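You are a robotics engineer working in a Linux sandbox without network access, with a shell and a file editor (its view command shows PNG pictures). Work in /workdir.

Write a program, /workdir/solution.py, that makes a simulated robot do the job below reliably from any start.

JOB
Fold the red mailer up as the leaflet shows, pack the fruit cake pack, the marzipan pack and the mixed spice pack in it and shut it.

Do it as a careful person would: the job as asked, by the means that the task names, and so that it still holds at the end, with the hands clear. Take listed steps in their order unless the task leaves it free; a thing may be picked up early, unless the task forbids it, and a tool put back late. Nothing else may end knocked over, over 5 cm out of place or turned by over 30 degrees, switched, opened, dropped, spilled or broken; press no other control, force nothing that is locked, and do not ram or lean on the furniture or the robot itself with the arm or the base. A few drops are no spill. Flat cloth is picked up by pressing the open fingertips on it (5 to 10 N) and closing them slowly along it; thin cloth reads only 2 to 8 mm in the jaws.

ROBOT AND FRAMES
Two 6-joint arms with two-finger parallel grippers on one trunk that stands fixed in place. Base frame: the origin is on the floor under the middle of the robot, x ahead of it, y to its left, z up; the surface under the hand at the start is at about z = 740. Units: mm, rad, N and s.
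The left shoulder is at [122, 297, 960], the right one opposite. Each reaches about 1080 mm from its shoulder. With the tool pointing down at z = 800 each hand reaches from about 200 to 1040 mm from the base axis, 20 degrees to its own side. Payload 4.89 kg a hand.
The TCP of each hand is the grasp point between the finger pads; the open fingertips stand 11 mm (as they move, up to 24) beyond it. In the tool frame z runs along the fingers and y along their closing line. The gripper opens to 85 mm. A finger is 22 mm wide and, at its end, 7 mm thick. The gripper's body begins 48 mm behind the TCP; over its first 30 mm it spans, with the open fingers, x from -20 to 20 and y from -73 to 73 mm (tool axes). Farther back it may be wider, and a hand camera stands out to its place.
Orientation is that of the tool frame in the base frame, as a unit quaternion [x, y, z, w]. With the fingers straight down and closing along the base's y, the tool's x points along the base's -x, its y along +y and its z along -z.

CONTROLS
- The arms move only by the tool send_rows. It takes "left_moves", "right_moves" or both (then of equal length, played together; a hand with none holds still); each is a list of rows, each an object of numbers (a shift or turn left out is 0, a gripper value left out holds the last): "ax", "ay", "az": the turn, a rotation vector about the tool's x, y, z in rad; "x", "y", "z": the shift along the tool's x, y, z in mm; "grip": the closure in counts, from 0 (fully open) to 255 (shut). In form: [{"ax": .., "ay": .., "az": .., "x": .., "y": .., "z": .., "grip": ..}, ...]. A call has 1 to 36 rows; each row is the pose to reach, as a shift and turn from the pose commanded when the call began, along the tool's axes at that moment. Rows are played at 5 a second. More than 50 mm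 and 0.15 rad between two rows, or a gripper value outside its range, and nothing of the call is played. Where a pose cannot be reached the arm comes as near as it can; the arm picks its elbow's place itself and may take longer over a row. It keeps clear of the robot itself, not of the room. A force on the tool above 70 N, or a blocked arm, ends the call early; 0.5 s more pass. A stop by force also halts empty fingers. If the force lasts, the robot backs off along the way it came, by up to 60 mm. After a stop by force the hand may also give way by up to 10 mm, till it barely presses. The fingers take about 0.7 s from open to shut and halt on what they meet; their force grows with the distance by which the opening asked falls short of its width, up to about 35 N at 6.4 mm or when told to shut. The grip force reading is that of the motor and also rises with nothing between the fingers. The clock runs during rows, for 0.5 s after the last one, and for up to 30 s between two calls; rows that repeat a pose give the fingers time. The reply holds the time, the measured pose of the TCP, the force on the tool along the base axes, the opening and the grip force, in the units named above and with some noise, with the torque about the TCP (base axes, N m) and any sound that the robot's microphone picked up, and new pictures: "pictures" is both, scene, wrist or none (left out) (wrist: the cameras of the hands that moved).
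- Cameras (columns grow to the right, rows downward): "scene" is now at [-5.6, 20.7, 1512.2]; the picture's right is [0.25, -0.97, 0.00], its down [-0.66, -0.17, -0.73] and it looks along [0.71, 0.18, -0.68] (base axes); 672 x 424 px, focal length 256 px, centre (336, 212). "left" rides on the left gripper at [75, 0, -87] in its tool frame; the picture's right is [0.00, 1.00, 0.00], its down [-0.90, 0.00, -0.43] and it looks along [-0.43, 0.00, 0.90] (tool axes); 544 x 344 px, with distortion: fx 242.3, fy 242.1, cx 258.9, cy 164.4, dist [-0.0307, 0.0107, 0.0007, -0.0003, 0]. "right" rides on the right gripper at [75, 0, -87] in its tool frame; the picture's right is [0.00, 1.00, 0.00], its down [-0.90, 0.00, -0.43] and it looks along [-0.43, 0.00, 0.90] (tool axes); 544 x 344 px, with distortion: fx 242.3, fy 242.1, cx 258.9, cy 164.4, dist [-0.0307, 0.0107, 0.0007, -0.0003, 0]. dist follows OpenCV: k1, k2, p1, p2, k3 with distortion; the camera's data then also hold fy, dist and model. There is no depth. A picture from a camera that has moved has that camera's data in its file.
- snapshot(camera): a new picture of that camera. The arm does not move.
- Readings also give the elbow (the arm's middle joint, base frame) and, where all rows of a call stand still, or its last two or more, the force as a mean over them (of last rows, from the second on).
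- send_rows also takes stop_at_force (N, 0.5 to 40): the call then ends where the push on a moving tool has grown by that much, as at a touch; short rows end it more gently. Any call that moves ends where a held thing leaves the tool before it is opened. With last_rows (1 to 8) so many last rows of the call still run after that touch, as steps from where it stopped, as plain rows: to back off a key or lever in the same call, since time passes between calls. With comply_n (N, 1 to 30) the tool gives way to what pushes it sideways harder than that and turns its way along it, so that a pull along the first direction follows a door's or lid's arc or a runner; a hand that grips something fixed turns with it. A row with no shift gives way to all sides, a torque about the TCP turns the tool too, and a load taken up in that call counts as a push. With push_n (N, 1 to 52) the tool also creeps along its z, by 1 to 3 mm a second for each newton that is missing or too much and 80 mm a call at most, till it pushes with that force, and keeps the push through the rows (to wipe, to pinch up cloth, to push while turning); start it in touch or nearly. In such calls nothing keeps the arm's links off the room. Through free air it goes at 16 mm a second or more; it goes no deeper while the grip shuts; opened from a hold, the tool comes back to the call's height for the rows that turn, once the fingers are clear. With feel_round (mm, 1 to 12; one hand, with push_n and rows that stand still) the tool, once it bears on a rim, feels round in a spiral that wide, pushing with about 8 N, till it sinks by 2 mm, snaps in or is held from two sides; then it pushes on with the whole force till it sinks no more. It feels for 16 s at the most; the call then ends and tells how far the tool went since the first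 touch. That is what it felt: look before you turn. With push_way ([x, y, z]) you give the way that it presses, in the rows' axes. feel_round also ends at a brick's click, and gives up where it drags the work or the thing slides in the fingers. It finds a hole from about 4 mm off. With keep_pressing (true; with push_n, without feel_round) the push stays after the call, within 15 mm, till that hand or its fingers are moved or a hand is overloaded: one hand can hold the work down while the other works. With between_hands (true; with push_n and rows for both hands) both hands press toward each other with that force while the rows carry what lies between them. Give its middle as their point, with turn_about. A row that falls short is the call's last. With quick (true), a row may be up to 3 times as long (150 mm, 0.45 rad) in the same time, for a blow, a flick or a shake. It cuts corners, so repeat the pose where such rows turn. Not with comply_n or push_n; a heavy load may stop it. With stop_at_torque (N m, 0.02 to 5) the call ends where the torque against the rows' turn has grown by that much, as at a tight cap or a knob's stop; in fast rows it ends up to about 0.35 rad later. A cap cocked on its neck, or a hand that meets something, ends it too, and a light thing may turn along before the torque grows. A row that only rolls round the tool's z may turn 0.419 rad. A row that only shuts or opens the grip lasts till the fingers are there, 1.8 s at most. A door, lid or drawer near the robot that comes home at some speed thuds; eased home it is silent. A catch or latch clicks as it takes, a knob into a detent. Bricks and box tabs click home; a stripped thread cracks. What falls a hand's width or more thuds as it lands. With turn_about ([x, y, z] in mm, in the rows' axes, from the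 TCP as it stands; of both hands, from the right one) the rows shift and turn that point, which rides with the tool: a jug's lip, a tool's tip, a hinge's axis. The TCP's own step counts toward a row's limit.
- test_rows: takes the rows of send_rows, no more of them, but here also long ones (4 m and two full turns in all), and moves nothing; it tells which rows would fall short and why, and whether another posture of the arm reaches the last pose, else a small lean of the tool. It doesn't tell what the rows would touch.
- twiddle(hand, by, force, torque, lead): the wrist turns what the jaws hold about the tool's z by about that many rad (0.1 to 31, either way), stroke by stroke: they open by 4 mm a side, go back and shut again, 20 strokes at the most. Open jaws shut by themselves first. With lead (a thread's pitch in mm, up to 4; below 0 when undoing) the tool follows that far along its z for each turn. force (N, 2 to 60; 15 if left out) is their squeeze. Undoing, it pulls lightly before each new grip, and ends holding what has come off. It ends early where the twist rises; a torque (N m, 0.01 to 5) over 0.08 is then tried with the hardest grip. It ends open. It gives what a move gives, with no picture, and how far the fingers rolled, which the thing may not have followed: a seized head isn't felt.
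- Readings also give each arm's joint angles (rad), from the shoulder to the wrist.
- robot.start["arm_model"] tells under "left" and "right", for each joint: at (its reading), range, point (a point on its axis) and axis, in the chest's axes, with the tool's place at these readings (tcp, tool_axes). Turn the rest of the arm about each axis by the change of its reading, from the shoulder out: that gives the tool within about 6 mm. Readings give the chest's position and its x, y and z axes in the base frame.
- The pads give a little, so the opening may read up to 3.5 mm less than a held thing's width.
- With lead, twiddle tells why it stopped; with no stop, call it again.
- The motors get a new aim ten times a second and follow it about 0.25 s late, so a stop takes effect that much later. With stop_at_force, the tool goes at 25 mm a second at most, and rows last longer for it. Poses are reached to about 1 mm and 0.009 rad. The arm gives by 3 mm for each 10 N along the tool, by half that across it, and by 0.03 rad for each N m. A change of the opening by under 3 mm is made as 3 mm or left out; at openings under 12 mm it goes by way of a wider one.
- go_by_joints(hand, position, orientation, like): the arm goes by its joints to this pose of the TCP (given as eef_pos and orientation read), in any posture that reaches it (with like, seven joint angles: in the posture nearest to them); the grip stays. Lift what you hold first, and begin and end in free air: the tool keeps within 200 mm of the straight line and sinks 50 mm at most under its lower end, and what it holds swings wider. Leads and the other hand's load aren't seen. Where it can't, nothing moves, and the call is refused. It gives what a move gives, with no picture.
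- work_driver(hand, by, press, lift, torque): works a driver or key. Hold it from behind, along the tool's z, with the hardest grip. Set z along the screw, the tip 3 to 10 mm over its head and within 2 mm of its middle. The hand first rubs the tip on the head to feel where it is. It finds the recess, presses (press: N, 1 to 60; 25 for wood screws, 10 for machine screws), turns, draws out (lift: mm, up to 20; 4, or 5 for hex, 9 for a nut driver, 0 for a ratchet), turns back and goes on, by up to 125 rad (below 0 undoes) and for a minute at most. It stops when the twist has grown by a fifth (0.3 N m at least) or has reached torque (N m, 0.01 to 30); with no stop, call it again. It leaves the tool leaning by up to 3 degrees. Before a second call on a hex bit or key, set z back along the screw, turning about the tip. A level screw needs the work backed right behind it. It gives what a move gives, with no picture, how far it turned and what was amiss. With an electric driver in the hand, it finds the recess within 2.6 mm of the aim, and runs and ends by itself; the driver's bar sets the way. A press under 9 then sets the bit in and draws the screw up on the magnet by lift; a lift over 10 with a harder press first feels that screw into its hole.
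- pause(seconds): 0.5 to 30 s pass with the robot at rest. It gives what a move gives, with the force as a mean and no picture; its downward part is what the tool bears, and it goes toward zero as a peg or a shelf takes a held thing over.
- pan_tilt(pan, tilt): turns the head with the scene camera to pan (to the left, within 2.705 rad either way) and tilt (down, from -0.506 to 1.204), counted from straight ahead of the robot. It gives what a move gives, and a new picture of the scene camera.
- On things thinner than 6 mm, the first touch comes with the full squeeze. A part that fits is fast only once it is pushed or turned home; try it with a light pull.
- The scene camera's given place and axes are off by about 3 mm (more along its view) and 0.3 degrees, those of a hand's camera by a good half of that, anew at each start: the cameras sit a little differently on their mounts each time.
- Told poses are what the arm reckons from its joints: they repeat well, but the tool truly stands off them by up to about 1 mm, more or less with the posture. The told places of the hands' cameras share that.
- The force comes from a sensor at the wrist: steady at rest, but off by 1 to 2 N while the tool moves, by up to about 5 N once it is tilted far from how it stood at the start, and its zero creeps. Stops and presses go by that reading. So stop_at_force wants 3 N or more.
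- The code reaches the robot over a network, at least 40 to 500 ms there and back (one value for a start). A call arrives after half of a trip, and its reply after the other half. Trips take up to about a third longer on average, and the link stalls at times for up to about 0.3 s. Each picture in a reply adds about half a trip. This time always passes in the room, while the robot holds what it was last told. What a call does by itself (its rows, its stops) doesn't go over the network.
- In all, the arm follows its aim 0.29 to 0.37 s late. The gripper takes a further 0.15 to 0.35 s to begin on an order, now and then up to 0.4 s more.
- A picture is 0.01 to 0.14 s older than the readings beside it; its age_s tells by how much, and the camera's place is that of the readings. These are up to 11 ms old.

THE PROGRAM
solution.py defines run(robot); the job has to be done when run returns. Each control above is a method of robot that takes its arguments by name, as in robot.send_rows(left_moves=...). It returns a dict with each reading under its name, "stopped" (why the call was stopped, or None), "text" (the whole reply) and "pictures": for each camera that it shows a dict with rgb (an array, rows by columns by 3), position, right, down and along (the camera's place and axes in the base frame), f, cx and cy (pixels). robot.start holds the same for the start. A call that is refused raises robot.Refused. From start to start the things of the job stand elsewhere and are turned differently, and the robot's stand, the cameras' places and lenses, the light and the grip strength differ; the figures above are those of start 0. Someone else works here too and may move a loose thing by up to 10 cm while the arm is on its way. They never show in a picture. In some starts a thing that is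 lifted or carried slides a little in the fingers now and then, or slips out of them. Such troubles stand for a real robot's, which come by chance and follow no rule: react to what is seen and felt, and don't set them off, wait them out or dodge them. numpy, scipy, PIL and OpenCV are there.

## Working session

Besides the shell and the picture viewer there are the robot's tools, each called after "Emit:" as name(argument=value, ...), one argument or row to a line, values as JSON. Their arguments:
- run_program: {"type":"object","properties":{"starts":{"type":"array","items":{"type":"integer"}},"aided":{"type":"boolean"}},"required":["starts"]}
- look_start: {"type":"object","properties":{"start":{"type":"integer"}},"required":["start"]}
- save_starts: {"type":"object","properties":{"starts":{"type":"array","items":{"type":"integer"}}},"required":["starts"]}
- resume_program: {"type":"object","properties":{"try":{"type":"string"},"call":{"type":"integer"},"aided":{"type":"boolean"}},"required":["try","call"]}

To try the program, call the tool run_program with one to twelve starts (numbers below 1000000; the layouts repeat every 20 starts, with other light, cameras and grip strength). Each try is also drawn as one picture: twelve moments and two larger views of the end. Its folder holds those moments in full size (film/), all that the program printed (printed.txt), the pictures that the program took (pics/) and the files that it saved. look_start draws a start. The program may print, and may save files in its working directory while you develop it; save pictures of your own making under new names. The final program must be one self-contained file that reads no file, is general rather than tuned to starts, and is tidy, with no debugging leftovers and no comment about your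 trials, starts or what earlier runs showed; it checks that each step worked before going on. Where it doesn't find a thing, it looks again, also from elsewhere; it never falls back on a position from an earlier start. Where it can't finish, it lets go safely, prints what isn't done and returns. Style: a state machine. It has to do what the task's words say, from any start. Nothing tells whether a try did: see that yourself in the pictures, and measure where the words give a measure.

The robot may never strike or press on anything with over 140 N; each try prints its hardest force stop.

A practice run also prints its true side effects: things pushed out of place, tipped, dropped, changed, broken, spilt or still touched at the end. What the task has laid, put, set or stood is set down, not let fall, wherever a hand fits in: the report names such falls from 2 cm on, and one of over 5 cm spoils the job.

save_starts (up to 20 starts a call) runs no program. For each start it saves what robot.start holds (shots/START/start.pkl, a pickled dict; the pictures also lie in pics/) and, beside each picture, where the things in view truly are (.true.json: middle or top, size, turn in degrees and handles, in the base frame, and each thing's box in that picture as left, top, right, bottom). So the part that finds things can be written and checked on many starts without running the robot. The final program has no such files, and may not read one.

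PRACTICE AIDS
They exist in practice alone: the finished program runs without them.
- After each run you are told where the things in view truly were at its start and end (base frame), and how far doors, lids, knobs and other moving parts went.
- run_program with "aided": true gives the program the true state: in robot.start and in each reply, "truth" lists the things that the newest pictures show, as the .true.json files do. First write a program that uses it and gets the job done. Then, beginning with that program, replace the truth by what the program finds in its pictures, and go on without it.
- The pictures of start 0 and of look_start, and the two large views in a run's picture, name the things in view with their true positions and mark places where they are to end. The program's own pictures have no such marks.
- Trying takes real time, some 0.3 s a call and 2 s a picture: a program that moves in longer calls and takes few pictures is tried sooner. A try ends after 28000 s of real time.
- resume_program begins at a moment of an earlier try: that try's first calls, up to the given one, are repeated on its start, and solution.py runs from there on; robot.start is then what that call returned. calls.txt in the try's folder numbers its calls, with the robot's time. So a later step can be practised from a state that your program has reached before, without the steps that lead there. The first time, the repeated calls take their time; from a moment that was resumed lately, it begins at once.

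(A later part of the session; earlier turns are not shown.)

```bash
cd /workdir && cat src/a_rig.py src/b_model.py
```

```text
"""Folds the red mailer, packs the three packs in it and shuts it.

Card springs back, so each crease is folded well past its angle while the other hand holds the mailer down.
The mailer is found by fitting a model of its panels to the pictures, before and after every step.
"""
import copy
import re
from collections import Counter

import cv2
import numpy as np
from scipy.spatial.transform import Rotation

HANDS = ("left", "right")
UP = np.array([0.0, 0.0, 1.0])
TABLE = 740.0
TIP = 23.5      # the shut fingertips stand this far beyond the TCP
FACE = 11.0     # half the width of a finger
BACK = 7.0      # thickness of a fingertip
SHUT, OPEN = 255.0, 0.0


class Setback(Exception):
    """A step went wrong and has to be begun again."""


class Trouble(Exception):
    """The job cannot be finished."""


def vec(*parts):
    return np.array(parts, float)


def unit(v):
    v = np.asarray(v, float)
    return v / np.linalg.norm(v)


def wrap(angle, period=360.0):
    return (angle + period / 2) % period - period / 2


def heading(angle):
    return vec(np.cos(np.radians(angle)), np.sin(np.radians(angle)), 0.0)


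def bearing(v):
    return float(np.degrees(np.arctan2(v[1], v[0])))


def level(v):
    return unit([v[0], v[1], 0.0])


def turn(axis, angle):
    x, y, z = unit(axis)
    cross = np.array([[0.0, -z, y], [z, 0.0, -x], [-y, x, 0.0]])
    return np.eye(3) + np.sin(np.radians(angle)) * cross + (1.0 - np.cos(np.radians(angle))) * cross @ cross


def turn_between(first, second):
    return Rotation.from_matrix(first.T @ second).as_rotvec()


def tool(camera, lean=None, tilt=0.0):
    """Tool axes: fingers down with the camera towards `camera`, then tilted so that the wrist goes towards `lean`."""
    x = level(camera)
    axes = np.column_stack([x, np.cross(-UP, x), -UP])
    return axes if lean is None else turn(np.cross(UP, lean), tilt) @ axes


def aiming(fingers, camera):
    """Tool axes with the fingers along one direction and the camera as near to another as can be."""
    x = unit(camera - fingers * (camera @ fingers))
    return np.column_stack([x, np.cross(fingers, x), fingers])


def other(hand):
    return "right" if hand == "left" else "left"


def side_of(hand):
    return 1.0 if hand == "right" else -1.0


def counts(width):
    return float(np.clip(255.0 * (1.0 - width / 85.0), OPEN, SHUT))


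def draw_back(width):
    """How far the fingertips stand behind their shut place at this opening."""
    return 57.2 - np.sqrt(57.5 ** 2 - (width / 2 - 5.5) ** 2)


class Pose:
    """Where the shut fingertips are to be, the tool's axes and, if it is to change, the grip."""

    def __init__(self, tip, axes, grip=None):
        self.tip, self.axes, self.grip = np.array(tip, float), axes, grip

    @property
    def tcp(self):
        return self.tip - TIP * self.axes[:, 2]

    @property
    def wrist(self):
        return self.tip - 300 * self.axes[:, 2]

    def moved(self, shift):
        return Pose(self.tip + shift, self.axes, self.grip)

    def backed(self, distance):
        return self.moved(-distance * self.axes[:, 2])

    def gripping(self, grip):
        return Pose(self.tip, self.axes, grip)

    def turned(self, point, axis, angle):
        rotation = turn(axis, angle)
        return Pose(point + rotation @ (self.tip - point), rotation @ self.axes, self.grip)

    def towards(self, goal, share):
        swing = Rotation.from_rotvec(turn_between(self.axes, goal.axes) * share).as_matrix()
        return Pose(self.tip + (goal.tip - self.tip) * share, self.axes @ swing, goal.grip)


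class Arm:
    """Joint model of one arm, used to tell what it can reach."""

    def __init__(self, model, chest):
        joints = [i for i, (low, high) in enumerate(model["range"]) if high > low]
        self.zero = np.array(model["at"])[joints]
        self.limits = np.array(model["range"])[joints]
        self.points = np.array(model["point"])[joints] + chest
        self.spins = np.array([unit(model["axis"][i]) for i in joints])
        self.tcp = np.array(model["tcp"]) + chest
        self.axes = Rotation.from_matrix(np.array(model["tool_axes"]).T).as_matrix()
        self.foot = self.points[0] * vec(1, 1, 0)

    def forward(self, angles):
        rotation, shift, points, spins = np.eye(3), np.zeros(3), [], []
        steps = Rotation.from_rotvec(self.spins * (angles - self.zero)[:, None]).as_matrix()
        for point, spin, step in zip(self.points, self.spins, steps):
            points.append(rotation @ point + shift)
            spins.append(rotation @ spin)
            shift = shift + rotation @ (point - step @ point)
            rotation = rotation @ step
        return rotation @ self.tcp + shift, rotation @ self.axes, np.array(points), np.array(spins)

    def solve(self, pose):
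        """Joint angles for a pose, or None if there are none."""
        angles = self.zero.copy()
        limits = self.limits.copy()
        limits[-1] = (-9.0, 9.0)
        for _ in range(40):
            tcp, axes, points, spins = self.forward(angles)
            error = np.r_[pose.tcp - tcp, 300 * Rotation.from_matrix(pose.axes @ axes.T).as_rotvec()]
            if np.linalg.norm(error) < 0.3:
                angles[-1] = wrap(angles[-1], 2 * np.pi)
                return angles
            jacobian = np.vstack([np.cross(spins, tcp - points).T, 300 * spins.T])
            step = jacobian.T @ np.linalg.solve(jacobian @ jacobian.T + 25 * np.eye(6), error)
            angles = np.clip(angles + step * min(1.0, 0.4 / np.abs(step).max()), *limits.T)
        return None

    def reaches(self, pose, bend=0.3):
        """Tells whether the arm takes this pose with its elbow still bent and its wrist clear of its own foot."""
        if not 330 < np.linalg.norm((pose.wrist - self.foot)[:2]) < 1050:
            return False
        angles = self.solve(pose)
        return angles is not None and angles[2] > bend and abs(angles[-1]) < self.limits[-1, 1] - 0.12

    def raised(self, pose, height):
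        """The pose lifted to that height, and drawn towards the foot as far as the arm's length demands."""
        pose = pose.moved(UP * max(0.0, height - pose.tip[2]))
        options = (pose.moved(level(self.foot - pose.tip) * back) for back in range(0, 200, 25))
        return next((option for option in options if self.reaches(option, 0.25)), pose)


class Rig:
    """Moves the hands through poses given in the base frame."""

    def __init__(self, robot):
        self.robot = robot
        self.reply = robot.start
        chest = np.array(robot.start["chest position"], float)
        self.arm = {hand: Arm(robot.start["arm_model"][hand], chest) for hand in HANDS}
        self.aim = {hand: self.measured(hand) for hand in HANDS}
        self.clicks = 0

    def measured(self, hand):
        axes = Rotation.from_quat(self.reply[hand + "_orientation"]).as_matrix()
        return Pose(np.array(self.reply[hand + "_eef_pos"]) + TIP * axes[:, 2], axes)

    def force(self, hand):
        return np.array(self.reply[hand + "_ft_force"], float)

    def width(self, hand):
        return float(self.reply[hand + "_gripper_width"])

    def trim(self, hand):
        """Corrects the record of the commanded pose of a hand that is at rest in free air."""
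        aim, now = self.aim[hand], self.measured(hand)
        self.aim[hand] = Pose(now.tip if np.linalg.norm(now.tip - aim.tip) > 1.5 else aim.tip,
                              now.axes if np.linalg.norm(turn_between(aim.axes, now.axes)) > 0.007 else aim.axes)

    def _row(self, hand, pose):
        start = self.aim[hand]
        values = np.r_[start.axes.T @ (pose.tcp - start.tcp), turn_between(start.axes, pose.axes)]
        row = {name: float(value) for name, value in zip(("x", "y", "z", "ax", "ay", "az"), values)}
        if pose.grip is not None:
            row["grip"] = pose.grip
        return row

    def _rows(self, paths, step, swing):
        rows = []
        now = {hand: self.aim[hand] for hand in paths}
        for index in range(max(len(path) for path in paths.values())):
            goal = {hand: path[min(index, len(path) - 1)] for hand, path in paths.items()}
            count = max(max(np.linalg.norm(goal[hand].tip - now[hand].tip) / step,
                            np.linalg.norm(turn_between(now[hand].axes, goal[hand].axes)) / swing)
                        for hand in paths)
            count = max(1, int(np.ceil(count - 1e-6)))
            rows += [{hand: now[hand].towards(goal[hand], k / count) for hand in paths} for k in range(1, count + 1)]
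            now = goal
        return rows

    def play(self, paths, step=45.0, swing=0.14, dwell=0, pictures=None, loose=False, **options):
        """Plays a list of poses for each hand. Tells whether the end was reached without the touch that was asked for.

        With `loose`, card is expected to come and go between the fingers, and the move goes on after that.
        """
        rows = self._rows(paths, step, swing)
        rows += rows[-1:] * dwell
        slips = 0
        while rows:
            count = 1
            while count < min(36, len(rows)) and all(
                    np.linalg.norm(turn_between(self.aim[hand].axes, rows[count][hand].axes)) < 2.8 for hand in paths):
                count += 1
            part, rows = rows[:count], rows[count:]
            call = {hand + "_moves": [self._row(hand, row[hand]) for row in part] for hand in paths}
            if pictures and not rows:
                call["pictures"] = pictures
            self.reply = self.robot.send_rows(**call, **options)
            text = self.reply["text"]
            self.clicks += text.count("click")
            if self.reply["stopped"]:
                self.aim = {hand: self.measured(hand) for hand in HANDS}
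                slip = re.search(r"stopped in row (\d+).*held thing left", text)
                if slip and loose and slips < 8:
                    rows, slips = part[max(0, int(slip[1]) - 2):] + rows, slips + 1
                    continue
                if "stop_at_force" in options and not slip:
                    return False
                raise Setback(self.reply["stopped"])
            for hand in paths:
                last, now = part[-1][hand], self.measured(hand)
                self.aim[hand] = Pose(now.tip if "push_n" in options else last.tip, last.axes)
                if f"{hand} hand out of reach" in text and np.linalg.norm(now.tip - self.aim[hand].tip) > 8:
                    self.aim[hand] = now
                    raise Setback(f"the {hand} hand fell short")
        return True

    def push(self, hand, way, force, *poses, **options):
        """Goes through the poses, or stands still, while pushing that way with that force."""
        way = (self.aim[hand].axes.T @ way).tolist()
        return self.move(hand, *(poses or [self.aim[hand]]), push_n=force, push_way=way, **options)

    def move(self, hand, *poses, **options):
        return self.play({hand: poses}, **options)

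    def reach(self, hand, *poses, **options):
        """Goes through poses that end in free air."""
        self.move(hand, *poses, **options)
        self.trim(hand)

    def route(self, hand, goal, height):
        """Poses that lead to the goal at that height over the table, rolling the way that the wrist allows."""
        arm = self.arm[hand]
        first, last = (arm.raised(pose, TABLE + height) for pose in (self.aim[hand], goal))
        start, end = arm.solve(first), arm.solve(last)
        between = []
        if start is not None and end is not None and np.abs(end - start)[3:].max() > 1.0:
            between = [Pose(first.towards(last, share).tip, arm.forward(start + (end - start) * share)[1])
                       for share in (0.25, 0.5, 0.75)]
        return [first.gripping(goal.grip), *between, last, goal]

    def wait(self, seconds):
        self.reply = self.robot.pause(seconds=seconds)


def mirrored(outline):
    return outline + [(-u, v) for u, v in outline[::-1]]


def blank_panels():
    """The flat mailer: for each panel its parent, a point on its crease, the crease's axis and its outline.

    u runs along the front wall to the right, v from the middle of the base towards the lid.
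    """
    panels = {
        "base": (None, (0, 0), (1, 0), mirrored([(93.4, -58.9), (93.4, 58.9)])),
        "front wall": ("base", (0, -58.9), (-1, 0), mirrored([(90, -116.2), (90, -58.9)])),
        "back wall": ("base", (0, 58.9), (1, 0), mirrored([(90, 58.9), (90, 117)])),
        "lid": ("back wall", (0, 117), (1, 0), mirrored([(82, 117), (82, 231.6)])),
        "tuck flap": ("lid", (0, 231.6), (1, 0), mirrored([(76, 231.6), (76, 268), (71, 279), (60, 283.5)])),
    }
    right_half = {
        "front ear": ("front wall", [(90, -62), (143.5, -62), (143.5, -98.5), (119, -112), (90, -114.2)]),
        "back ear": ("back wall", [(90, 62), (143.5, 62), (143.5, 99), (119, 112.5), (90, 115)]),
        "outer wall": ("base", [(93.4, -60), (151.5, -60), (151.5, 60), (93.4, 60)]),
        "wall top": ("outer wall", [(151.5, -56), (158.2, -56), (158.2, 56), (151.5, 56)]),
        "inner wall": ("wall top", [(158.2, -55.7), (212.7, -53), (212.7, 53), (158.2, 55.7)]),
        "lid wing": ("lid", [(82, 120), (94, 124), (108, 136), (120, 152), (129.5, 168), (129.5, 208), (82, 225)]),
    }
    for side, sign in (("right ", 1), ("left ", -1)):
        for name, (parent, outline) in right_half.items():
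            panels[side + name] = (side + parent if parent in right_half else parent,
                                   (sign * outline[0][0], 0), (0, -sign), [(sign * u, v) for u, v in outline])
    return panels


PANELS = blank_panels()
CARD = 3.0
HALF_LENGTH, HALF_WIDTH, WALL_HEIGHT = 93.4, 58.9, 58.1


class Mailer:
    """The mailer's place on the table and how far each crease is folded, in degrees."""

    def __init__(self, centre, yaw, folds=None):
        self.centre, self.yaw = np.array(centre, float), yaw
        self.folds = dict.fromkeys(PANELS, 0.0) | (folds or {})
        self.axes = turn(UP, yaw)
        self.frames = {"base": (self.axes, self.centre + UP * CARD / 2)}

    def placed(self, centre, yaw):
        return Mailer(centre, yaw, self.folds)

    def folded(self, folds):
        return Mailer(self.centre, self.yaw, self.folds | folds)

    def at(self, u, v, height=0.0):
        return self.centre + self.axes @ vec(u, v, height)

    def way(self, u, v):
        return self.axes @ unit([u, v, 0.0])

    def frame(self, name):
        """Rotation and shift that take a panel from the flat blank to its place."""
        if name not in self.frames:
            parent, point, axis, _ = PANELS[name]
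            rotation, shift = self.frame(parent)
            point, fold = vec(*point, 0.0), turn([*axis, 0.0], self.folds[name])
            self.frames[name] = rotation @ fold, shift + rotation @ (point - fold @ point)
        return self.frames[name]

    def point(self, name, u, v):
        rotation, shift = self.frame(name)
        return shift + rotation @ vec(u, v, 0.0)

    def sheets(self):
        """Each panel's corners and its half thickness as a vector."""
        frames = [self.frame(name) for name in PANELS]
        return [(np.array(panel[3]) @ rotation[:, :2].T + shift, rotation[:, 2] * CARD / 2)
                for panel, (rotation, shift) in zip(PANELS.values(), frames)]

    def corners(self):
        return [corners for corners, _ in self.sheets()]

    def local(self, point):
        return (self.axes.T @ (point - self.centre))[:2]

    def touching(self, name, u, v, axes, gap=0.0):
        """Pose in which the shut fingertips touch the outside of a panel at that point of the blank."""
        outside = -self.frame(name)[0][:, 2]
        reach = FACE * abs(axes[:, 0] @ outside) + BACK * abs(axes[:, 1] @ outside)
        return Pose(self.point(name, u, v) + outside * (CARD / 2 + reach + gap), axes)


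CAKE, MARZIPAN, SPICE = "fruit cake pack", "marzipan pack", "mixed spice pack"
PACK_SIZES = {CAKE: (96.0, 44.0, 30.0), MARZIPAN: (72.0, 34.0, 18.0), SPICE: (56.0, 36.0, 20.0)}


class Pack:
    """A pack, with the middle of its underside and the bearing of its length."""

    def __init__(self, name, foot, yaw):
        self.name, self.foot, self.yaw = name, np.array(foot, float), yaw
        self.size = PACK_SIZES[name]
        self.radius = np.hypot(*self.size[:2]) / 2

    def sheets(self):
        """The corners of its top and its sides."""
        signs = np.array([(u, v, w) for w in (0, 1) for u, v in ((1, 1), (1, -1), (-1, -1), (-1, 1))])
        corners = self.foot + (signs * self.size * vec(0.5, 0.5, 1.0)) @ turn(UP, self.yaw).T
        sides = [[i, (i + 1) % 4, (i + 1) % 4 + 4, i + 4] for i in range(4)]
        return [(corners[face], np.zeros(3)) for face in [[4, 5, 6, 7], *sides]]
```

```bash
cd /workdir && cat src/c_see.py src/d_cell.py
```

```text
CELL = 5.0
PLAN_ORIGIN = vec(100.0, -700.0)
PLAN = PLAN_ORIGIN + CELL * np.stack(np.meshgrid(np.arange(290), np.arange(390), indexing="ij"), axis=-1)


def ramp(values, low, high):
    return np.clip((values - low) / (high - low), 0.0, 1.0).astype(np.float32)


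def sample(image, pixels):
    return cv2.remap(image, pixels.astype(np.float32), None, cv2.INTER_LINEAR)


def disc(radius):
    return cv2.getStructuringElement(cv2.MORPH_ELLIPSE, (2 * radius + 1, 2 * radius + 1))


def paint(canvas, polygons):
    for polygon in polygons:
        cv2.fillConvexPoly(canvas, np.round(polygon * 16).astype(np.int32), 1, cv2.LINE_8, 4)
    return canvas


def footprint(polygons):
    """The cells of the plan that lie under these polygons."""
    return paint(np.zeros(PLAN.shape[:2], np.uint8), [((p[:, :2] - PLAN_ORIGIN) / CELL)[:, ::-1] for p in polygons])


def room(cells):
    """For each cell of the plan, how far it is to the nearest one that is not among these."""
    return np.minimum(cv2.distanceTransform(cells.astype(np.uint8), cv2.DIST_L2, 5), 1000) * CELL


def distance_to(point):
    return np.linalg.norm(PLAN - point[:2], axis=-1)


def lookup(plan, points):
    index = np.round((np.asarray(points)[..., :2] - PLAN_ORIGIN) / CELL).astype(int)
    index = np.clip(index, 0, np.array(plan.shape) - 1)
    return plan[index[..., 0], index[..., 1]]


def blobs(cells, least, most=np.inf):
    """The connected patches of the plan with an area in that range, largest first."""
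    count, labels, stats, _ = cv2.connectedComponentsWithStats(cells.astype(np.uint8), connectivity=4)
    areas = stats[:, cv2.CC_STAT_AREA] * CELL ** 2
    return [labels == i for i in sorted(range(1, count), key=lambda i: -areas[i]) if least <= areas[i] <= most]


class View:
    """A picture with its camera, sorted by colour. Colours are judged against the wood of the table."""

    def __init__(self, picture):
        self.position = np.array(picture["position"], float)
        self.axes = np.array([picture[name] for name in ("right", "down", "along")], float)
        self.focal = vec(picture["f"], picture.get("fy") or picture["f"])
        self.middle = vec(picture["cx"], picture["cy"])
        self.radial = list(picture.get("dist", (0.0, 0.0)))[:2]
        image = cv2.GaussianBlur(np.asarray(picture["rgb"], np.float32), (0, 0), 0.6) + 4
        self.shape, light = image.shape[:2], image.max(axis=2)
        green, blue = np.log(image[..., 1] / image[..., 0]), np.log(image[..., 2] / image[..., 1])
        wood = (abs(green + 0.37) < 0.23) & (abs(blue + 0.66) < 0.33) & (light > 70)
        green -= np.median(green[wood]) if wood.sum() > 500 else -0.29
        blue -= np.median(blue[wood]) if wood.sum() > 500 else -0.43
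        red = ramp(green, -0.22, -0.58)
        greenish, cool = ramp(green - 0.6 * blue, 0.06, 0.2), ramp(green + blue, 0.25, 0.45)
        spice, marzipan = greenish * cool, greenish * (1 - cool) * (1 - red)
        dark = light < 0.33 * np.percentile(light, 70)
        robot = (dark & (red < 0.5) & (spice < 0.5)) | (green + blue > 1.05)
        robot = cv2.dilate(cv2.morphologyEx(robot.astype(np.uint8), cv2.MORPH_OPEN, disc(2)), disc(2))
        pale = ramp(green + blue, 0.1, 0.32) * (1 - spice) * (1 - robot)
        fruit = ramp(green, -0.1, -0.25) * ramp(green - blue, -0.75, -0.55) * ~dark
        self.layers = {
            "robot": robot.astype(np.float32), "red": red, "pale": pale,
            "wood": ((abs(green) < 0.2) & (abs(blue + 0.03) < 0.2) & (robot == 0)).astype(np.float32),
            CAKE: np.maximum(pale, cv2.morphologyEx(fruit, cv2.MORPH_OPEN, disc(2))), MARZIPAN: marzipan, SPICE: spice}
        for name in PACK_SIZES:
            solid = cv2.morphologyEx(self.layers[name], cv2.MORPH_OPEN, disc(1))
            self.layers[name] = cv2.morphologyEx(solid, cv2.MORPH_CLOSE, disc(3))

    def project(self, points):
        local = (points - self.position) @ self.axes.T
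        flat = local[..., :2] / np.maximum(local[..., 2:], 20.0)
        square = np.minimum((flat ** 2).sum(axis=-1, keepdims=True), 2.0)
        return self.middle + self.focal * flat * (1 + self.radial[0] * square + self.radial[1] * square ** 2)

    def hiding(self, cells):
        """The same view, in which all but the wood counts as hidden where it is seen against these cells of the plan."""
        rows, columns = np.indices(self.shape)
        flat = (np.dstack([columns, rows]) - self.middle) / self.focal
        square = (flat ** 2).sum(axis=-1, keepdims=True)
        rays = np.dstack([flat / (1 + self.radial[0] * square + self.radial[1] * square ** 2), rows * 0 + 1]) @ self.axes
        ground = self.position + rays * (TABLE - self.position[2]) / np.minimum(rays[..., 2:], -0.01)
        hidden = lookup(cells, ground) * (1 - self.layers["wood"])
        view = copy.copy(self)
        view.layers = {name: layer * (1 - hidden) for name, layer in self.layers.items()}
        view.layers["robot"] += hidden
        return view

    def plan(self, layer, height):
        """A layer of the picture, laid out on the plan as if all of it were at that height."""
        points = np.dstack([PLAN, np.full(PLAN.shape[:2], height)])
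        return sample(self.layers[layer], self.project(points)) > 0.5

    def faces(self, sheets):
        """The corners in the picture of those sides of the sheets that are turned to the camera."""
        lifts = np.array([normal * np.sign(normal @ (self.position - corners[0])) for corners, normal in sheets])
        sizes = [len(corners) for corners, _ in sheets]
        return self.project(np.vstack([corners for corners, _ in sheets]) + np.repeat(lifts, sizes, axis=0))


class Outline:
    """Fits a thing made of flat sheets to the outline that its colour makes in some views.

    `sheets` gives, for a vector of values, each sheet's corners and its half thickness as a vector.
    """

    def __init__(self, views, layer, sheets, values, spread):
        self.views, self.layer, self.sheets = views, layer, sheets
        self.expected, self.values, self.spread = np.array(values, float), np.array(values, float), np.array(spread, float)
        self.gains = [view.layers[layer] - (1 - view.layers[layer]) * (1 - view.layers["robot"]) for view in views]
        parts = [corners for corners, _ in sheets(self.values)]
        self.breaks = np.cumsum([len(corners) for corners in parts])[:-1]
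        marks = []
        for index, (corners, start) in enumerate(zip(parts, [0, *self.breaks])):
            for i, k in zip(range(len(corners)), np.roll(range(len(corners)), -1)):
                count = max(1, int(np.linalg.norm(corners[k] - corners[i]) / 6))
                marks += [(index, start + i, start + k, (n + 0.5) / count) for n in range(count)]
        *ends, self.share = np.array(marks).T
        self.owner, self.first, self.second = np.array(ends, int)
        self.support = 0.0

    def _cover(self, view, pixels):
        return paint(np.zeros(view.shape, np.uint8), np.split(np.clip(pixels, -2000, 2000), self.breaks))

    def overlap(self, values):
        """The area, in mm squared, that shows the thing's colour where the thing would be, less that which does not."""
        sheets = self.sheets(values)
        total = 0.0
        for view, gain in zip(self.views, self.gains):
            cover = self._cover(view, view.faces(sheets))
            scale = min(2.5, np.linalg.norm(sheets[0][0][0] - view.position) / view.focal[0])
            total += cv2.mean(gain, cover)[0] * cv2.countNonZero(cover) * scale ** 2
        return total - 40 * np.sum(((values - self.expected) / self.spread) ** 2)

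    def contrast(self):
        """How much more of the thing's colour there is inside the outline than round it, from 0 to 1."""
        sheets, shown, seen = self.sheets(self.values), np.zeros(2), np.zeros(2)
        for view in self.views:
            cover = self._cover(view, view.faces(sheets))
            for index, part in enumerate((cover, cv2.dilate(cover, disc(9)) - cv2.dilate(cover, disc(2)))):
                colours = view.layers[self.layer][(part > 0) & (view.layers["robot"] == 0)]
                shown[index], seen[index] = shown[index] + colours.sum(), seen[index] + len(colours)
        return -np.diff(shown / np.maximum(seen, 60))[0]

    def choose(self, index, options):
        trials = np.tile(self.values, (len(options) + 1, 1))
        trials[1:, index] = options
        self.values = max(trials, key=self.overlap)

    def climb(self, steps):
        """Changes one value at a time, by these steps, for as long as the overlap grows."""
        best = self.overlap(self.values)
        for _ in range(12):
            before = best
            for step in np.vstack([np.diag(steps), -np.diag(steps)]):
                score = self.overlap(self.values + step) if step.any() else best
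                if score > best:
                    best, self.values = score, self.values + step
            if best == before:
                break

    def _marks(self, pixels):
        return pixels[self.first] + (pixels[self.second] - pixels[self.first]) * self.share[:, None]

    def _edges(self, view, pixels, reach):
        """For the marks on the outline: which have an edge of the colour near them, its direction and its distance."""
        marks, along = self._marks(pixels), pixels[self.second] - pixels[self.first]
        normals = along[:, ::-1] * (1, -1) / (np.linalg.norm(along, axis=1, keepdims=True) + 1e-9)
        middles = np.array([part.mean(axis=0) for part in np.split(pixels, self.breaks)])
        normals *= np.sign(((marks - middles[self.owner]) * normals).sum(axis=1, keepdims=True))
        beyond = marks[:, None] + normals[:, None] * vec(2.0, 4.0)[:, None]
        outer = ((sample(self._cover(view, pixels).astype(np.float32), beyond).max(axis=1) < 0.5)
                 & np.all((marks > 4) & (marks < np.array(view.shape[::-1]) - 5), axis=1))
        offsets = np.arange(-reach - 2, reach + 2.1, 0.5)
        line = marks[:, None] + normals[:, None] * offsets[:, None]
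        colour, robot = (sample(view.layers[name], line) for name in (self.layer, "robot"))
        within, inside, outside, clear = colour[:, :-7], colour[:, 3:-4], colour[:, 4:-3], colour[:, 7:]
        edge = (within > 0.5) & (inside >= 0.5) & (outside < 0.5) & (clear < 0.5) & (robot[:, 7:] < 0.3)
        places = np.where(edge, offsets[3:-4] + 0.5 * (inside - 0.5) / np.maximum(inside - outside, 1e-6), np.inf)
        distance = places[np.arange(len(marks)), np.abs(places).argmin(axis=1)]
        found = outer & np.isfinite(distance)
        return found, normals[found], distance[found], np.sum(outer & (robot.max(axis=1) < 0.3) | found)

    def refine(self, reaches=(10, 8, 6, 4, 3, 3)):
        """Draws the outline onto the edges.

        Each picture may shift a little, as its camera's place is not exact, and the colour may spread or shrink in it.
        """
        count = len(self.values)
        shifts = np.zeros((len(self.views), 3))
        for reach in reaches:
            versions = [self.sheets(self.values + step) for step in np.vstack([np.zeros(count), 0.2 * np.eye(count)])]
            doubt = np.r_[self.spread, np.tile((0.4, 0.4, 0.7), len(shifts))]
            matrix = np.diag(doubt ** -2.0)
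            pull = np.r_[self.expected - self.values, -shifts.ravel()] / doubt ** 2
            close = wanted = 0
            for index, view in enumerate(self.views):
                pixels = [view.faces(sheets) + shifts[index, :2] for sheets in versions]
                found, normals, distance, visible = self._edges(view, pixels[0], reach)
                distance -= shifts[index, 2]
                slopes = np.zeros((len(distance), len(doubt)))
                for k, moved in enumerate(pixels[1:]):
                    slopes[:, k] = (self._marks(moved - pixels[0])[found] * normals).sum(axis=1) / 0.2
                slopes[:, count + 3 * index:count + 3 * index + 3] = np.c_[normals, np.ones(len(normals))]
                weights = 1 / (1 + (3 * distance / reach) ** 2)
                matrix += slopes.T @ (slopes * weights[:, None])
                pull += slopes.T @ (weights * distance)
                close, wanted = close + np.sum(np.abs(distance) < 2), wanted + visible
            change = np.linalg.solve(matrix, pull)
            self.values, shifts = self.values + change[:count], shifts + change[count:].reshape(-1, 3)
            self.support = close / max(wanted, 0.1 * len(self.share))


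def fit_mailer(views, guess, creases=(), doubtful=(), anywhere=False):
    """The mailer as the views show it, and the share of its outline that they bear out.

    The `creases` are measured near the guess, the `doubtful` ones over their whole range.
    """
    names = [*doubtful, *(name for name in creases if name not in doubtful)]

    def mailer(values):
        return guess.placed((*values[:2], guess.centre[2]), values[2]).folded(dict(zip(names, values[3:])))

    spread = [60, 60, 40] + [30 if name in doubtful else 10 for name in names]
    outline = Outline(views, "red", lambda values: mailer(values).sheets(),
                      [*guess.centre[:2], guess.yaw, *(guess.folds[name] for name in names)], spread)
    for size in (32, 12) if anywhere else (12,):
        outline.climb([size, size, size / 2.5] + [0] * len(names))
    for index, name in list(enumerate(doubtful, 3)) * 2:
        outline.choose(index, np.arange(-50, 95, 10) if name == "lid" else np.arange(-10, 115, 10))
    outline.climb([5, 5, 2] + [6] * len(names))
    outline.refine()
    return mailer(outline.values), outline.support


def find_blank(views):
    """The flat mailer, wherever it lies, and the share of its outline that the views bear out."""
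    patches = [patch for view in views for patch in blobs(view.plan("red", TABLE), 30000)]
    if not patches:
        return None, 0.0
    patch = max(patches, key=np.sum)
    middle = vec(*PLAN[patch].mean(axis=0), TABLE)
    trials = [Mailer(middle - 55 * heading(yaw + 90), yaw) for yaw in range(-180, 180, 6)]
    best = max(trials, key=lambda box: np.sum(footprint(box.corners()) & patch))
    return fit_mailer(views, best, anywhere=True)


def find_pack(views, name, area, height=TABLE, likely=None):
    """The pack of that name, if the views show it standing on that part of the plan at that height."""
    length, width, tall = PACK_SIZES[name]
    leads = [PLAN[patch].mean(axis=0) for view in views
             for patch in blobs(view.plan(name, height + tall / 2) & area, 0.4 * length * width, 3.2 * length * width)[:3]]
    best, best_score = None, 0.0
    for lead in leads if likely is None else [*leads, likely[:2]]:
        outline = Outline(views, name, lambda values: Pack(name, (*values[:2], height), values[2]).sheets(),
                          [*lead, 0.0], [30, 30, 1000])
        outline.choose(2, np.arange(-90, 90, 15))
        outline.climb([4, 4, 6])
        outline.refine((6, 5, 4, 4))
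        score = min(outline.support - 0.4, outline.contrast() - 0.35)
        if score > best_score:
            best, best_score = Pack(name, (*outline.values[:2], height), outline.values[2]), score
    return best


class Table:
    """The table top on the plan: how far each cell is from its edge, and from the leaflet that stands on it."""

    def __init__(self, views):
        bare = np.any([view.plan("wood", TABLE) for view in views], axis=0)
        bare = cv2.morphologyEx(bare.astype(np.uint8), cv2.MORPH_OPEN, disc(3))
        patches = blobs(bare, 30000)
        if not patches:
            raise Trouble("the table is not in sight")
        hull = cv2.convexHull(PLAN[np.any(patches, axis=0)].astype(np.float32))[:, 0]
        self.inside = room(footprint([hull]))
        middle, (first, second), angle = cv2.minAreaRect(hull)
        self.back = heading(angle + 90 * (second < first))[:2]
        self.back *= np.sign(self.back @ middle)
        self.depth = (hull @ self.back).max()
        pale = np.any([view.plan("pale", TABLE) for view in views], axis=0) & (bare == 0) & (self.inside > 30)
        self.clear = room(footprint(self.leaflet(cv2.morphologyEx(pale.astype(np.uint8), cv2.MORPH_CLOSE, disc(2)))) == 0)

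    def front(self, patch):
        """How far back the near edge of a patch runs, leaving aside what juts out from it."""
        depth, across = PLAN[patch] @ self.back, np.round(PLAN[patch] @ (self.back[::-1] * (1, -1)) / CELL)
        return np.percentile([depth[across == strip].min() for strip in np.unique(across)], 30)

    def leaflet(self, pale):
        """The outline, if there is one, of the largest pale patch and of those in line with it."""
        pieces = blobs(pale, 5000)
        if not blobs(pale, 12000):
            return []
        line = self.front(pieces[0])
        cells = np.any([piece for piece in pieces if abs(self.front(piece) - line) < 30], axis=0)
        return [cv2.convexHull(PLAN[cells & (PLAN @ self.back > line - 20)].astype(np.float32))[:, 0]]


FRONT_FACING = -79.0    # the mailer's yaw at which both arms get at it alike
LID_TO_RIGHT = 165.0    # its yaw while the back wall is folded


def own_side(hand):
    return heading(FRONT_FACING) * side_of(hand)


def leaning(way, tilt):
    """Tool axes that lean out that way, with the camera on the upper side."""
    return tool(-way, way, tilt)


def arc(length, out, angle):
    return length * (out * np.cos(np.radians(angle)) + UP * np.sin(np.radians(angle)))


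class Workplace:
    """What is known of the table and the things on it, and the looks that keep it up to date."""

    def __init__(self, robot):
        self.rig = Rig(robot)
        self.table = self.box = self.spot = self.held = None
        self.packs, self.packed = {}, []
        self.trail = []      # the poses through which the held pack has been carried
        self.springy = []    # creases that have been bent and are not locked
        self.expected = {}   # creases that are being worked, with the angles at which they should come to rest

    def suits(self, hand, pose, bend=0.3):
        """Tells whether the arm reaches this pose, and keeps off the leaflet and the wall behind the table in it."""
        arm, table = self.rig.arm[hand], self.table
        if lookup(table.clear, pose.wrist) < 110 or not arm.reaches(pose, bend):
            return False
        return (arm.forward(arm.solve(pose))[2][:, :2] @ table.back).max() < table.depth - 140

    def lookout(self, hand, distance=200.0):
        """Pose from which the hand's camera has the whole mailer in view."""
        home = level(self.rig.arm[hand].foot - self.box.centre)
        for tilt in (60, 45, 30):
            for share in np.linspace(0.0, 1.0, 7):
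                out = unit(own_side(hand) * (1 - share) + home * share)
                pose = Pose(self.box.centre + out * distance * tilt / 60 + UP * (140 + distance - tilt),
                            leaning(out, tilt), OPEN)
                if self.suits(hand, pose, 0.5):
                    return pose
        return self.resting(hand)

    def resting(self, hand):
        return Pose(self.rig.arm[hand].foot + vec(430, 60 * side_of(hand), TABLE + 260), tool(vec(-1, 0, 0)))

    def make_way(self, hand):
        if np.linalg.norm(self.rig.aim[hand].tip - self.resting(hand).tip) > 20:
            self.rig.reach(hand, *self.rig.route(hand, self.resting(hand), 230))

    def views(self, reply=None):
        return [View(picture) for picture in (reply or self.rig.reply)["pictures"].values()]

    def look(self, poses, height=200.0, pictures="both"):
        """Takes each of these hands to its pose, and gives the views from there."""
        rig = self.rig
        rig.play({hand: rig.route(hand, pose, height) for hand, pose in poses.items()}, dwell=2, pictures=pictures)
        for hand in poses:
            rig.trim(hand)
        return self.views()

    def measure(self, views, anywhere=False):
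        """Fits the mailer to the views. Tells whether they bear the fit out."""
        box, support = fit_mailer(views, self.box.folded(self.expected), self.springy, list(self.expected), anywhere)
        if support < 0.7:
            return False
        self.box, self.springy, self.expected = box, list(dict.fromkeys([*self.springy, *self.expected])), {}
        return True

    def observe(self, hands=HANDS):
        """Measures the mailer's place and creases anew, from farther back if need be."""
        for distance in (200.0, 290.0):
            views = self.look({hand: self.lookout(hand, distance) for hand in hands})
            if self.measure(views) or self.measure(views, anywhere=True):
                return views
        raise Setback("the mailer is not made out")

    def spot_pack(self, name, views, near=None):
        """Looks for a pack on the table, near a point if one is given. Tells whether it is found."""
        area = (self.table.inside > 0) & (self.table.clear > 0)
        if name == CAKE:    # the floor and the leaflet are as pale as it is
            views = [view.hiding((self.table.inside < 30) | (self.table.clear < 15)) for view in views]
        pack = find_pack(views, name, area if near is None else area & (distance_to(near) < 170), likely=near)
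        if pack is not None:
            self.packs[name] = pack
        return pack is not None

    def search(self, name):
        """Looks over the table for a pack, from one place after another."""
        self.packs.pop(name, None)
        for hand, x, y in (("left", 700, 600), ("right", 620, -120), ("left", 760, 250), ("left", 560, 100),
                           ("left", 860, 500), ("right", 800, -200)):
            home = level(self.rig.arm[hand].foot - vec(x, y, 0))
            pose = Pose((x, y, TABLE + 280), tool(home, home, 10), OPEN)
            if self.suits(hand, pose):
                self.make_way(other(hand))
                if self.spot_pack(name, self.look({hand: pose}, 280)):
                    return
        raise Trouble(f"the {name} is nowhere to be seen")
```

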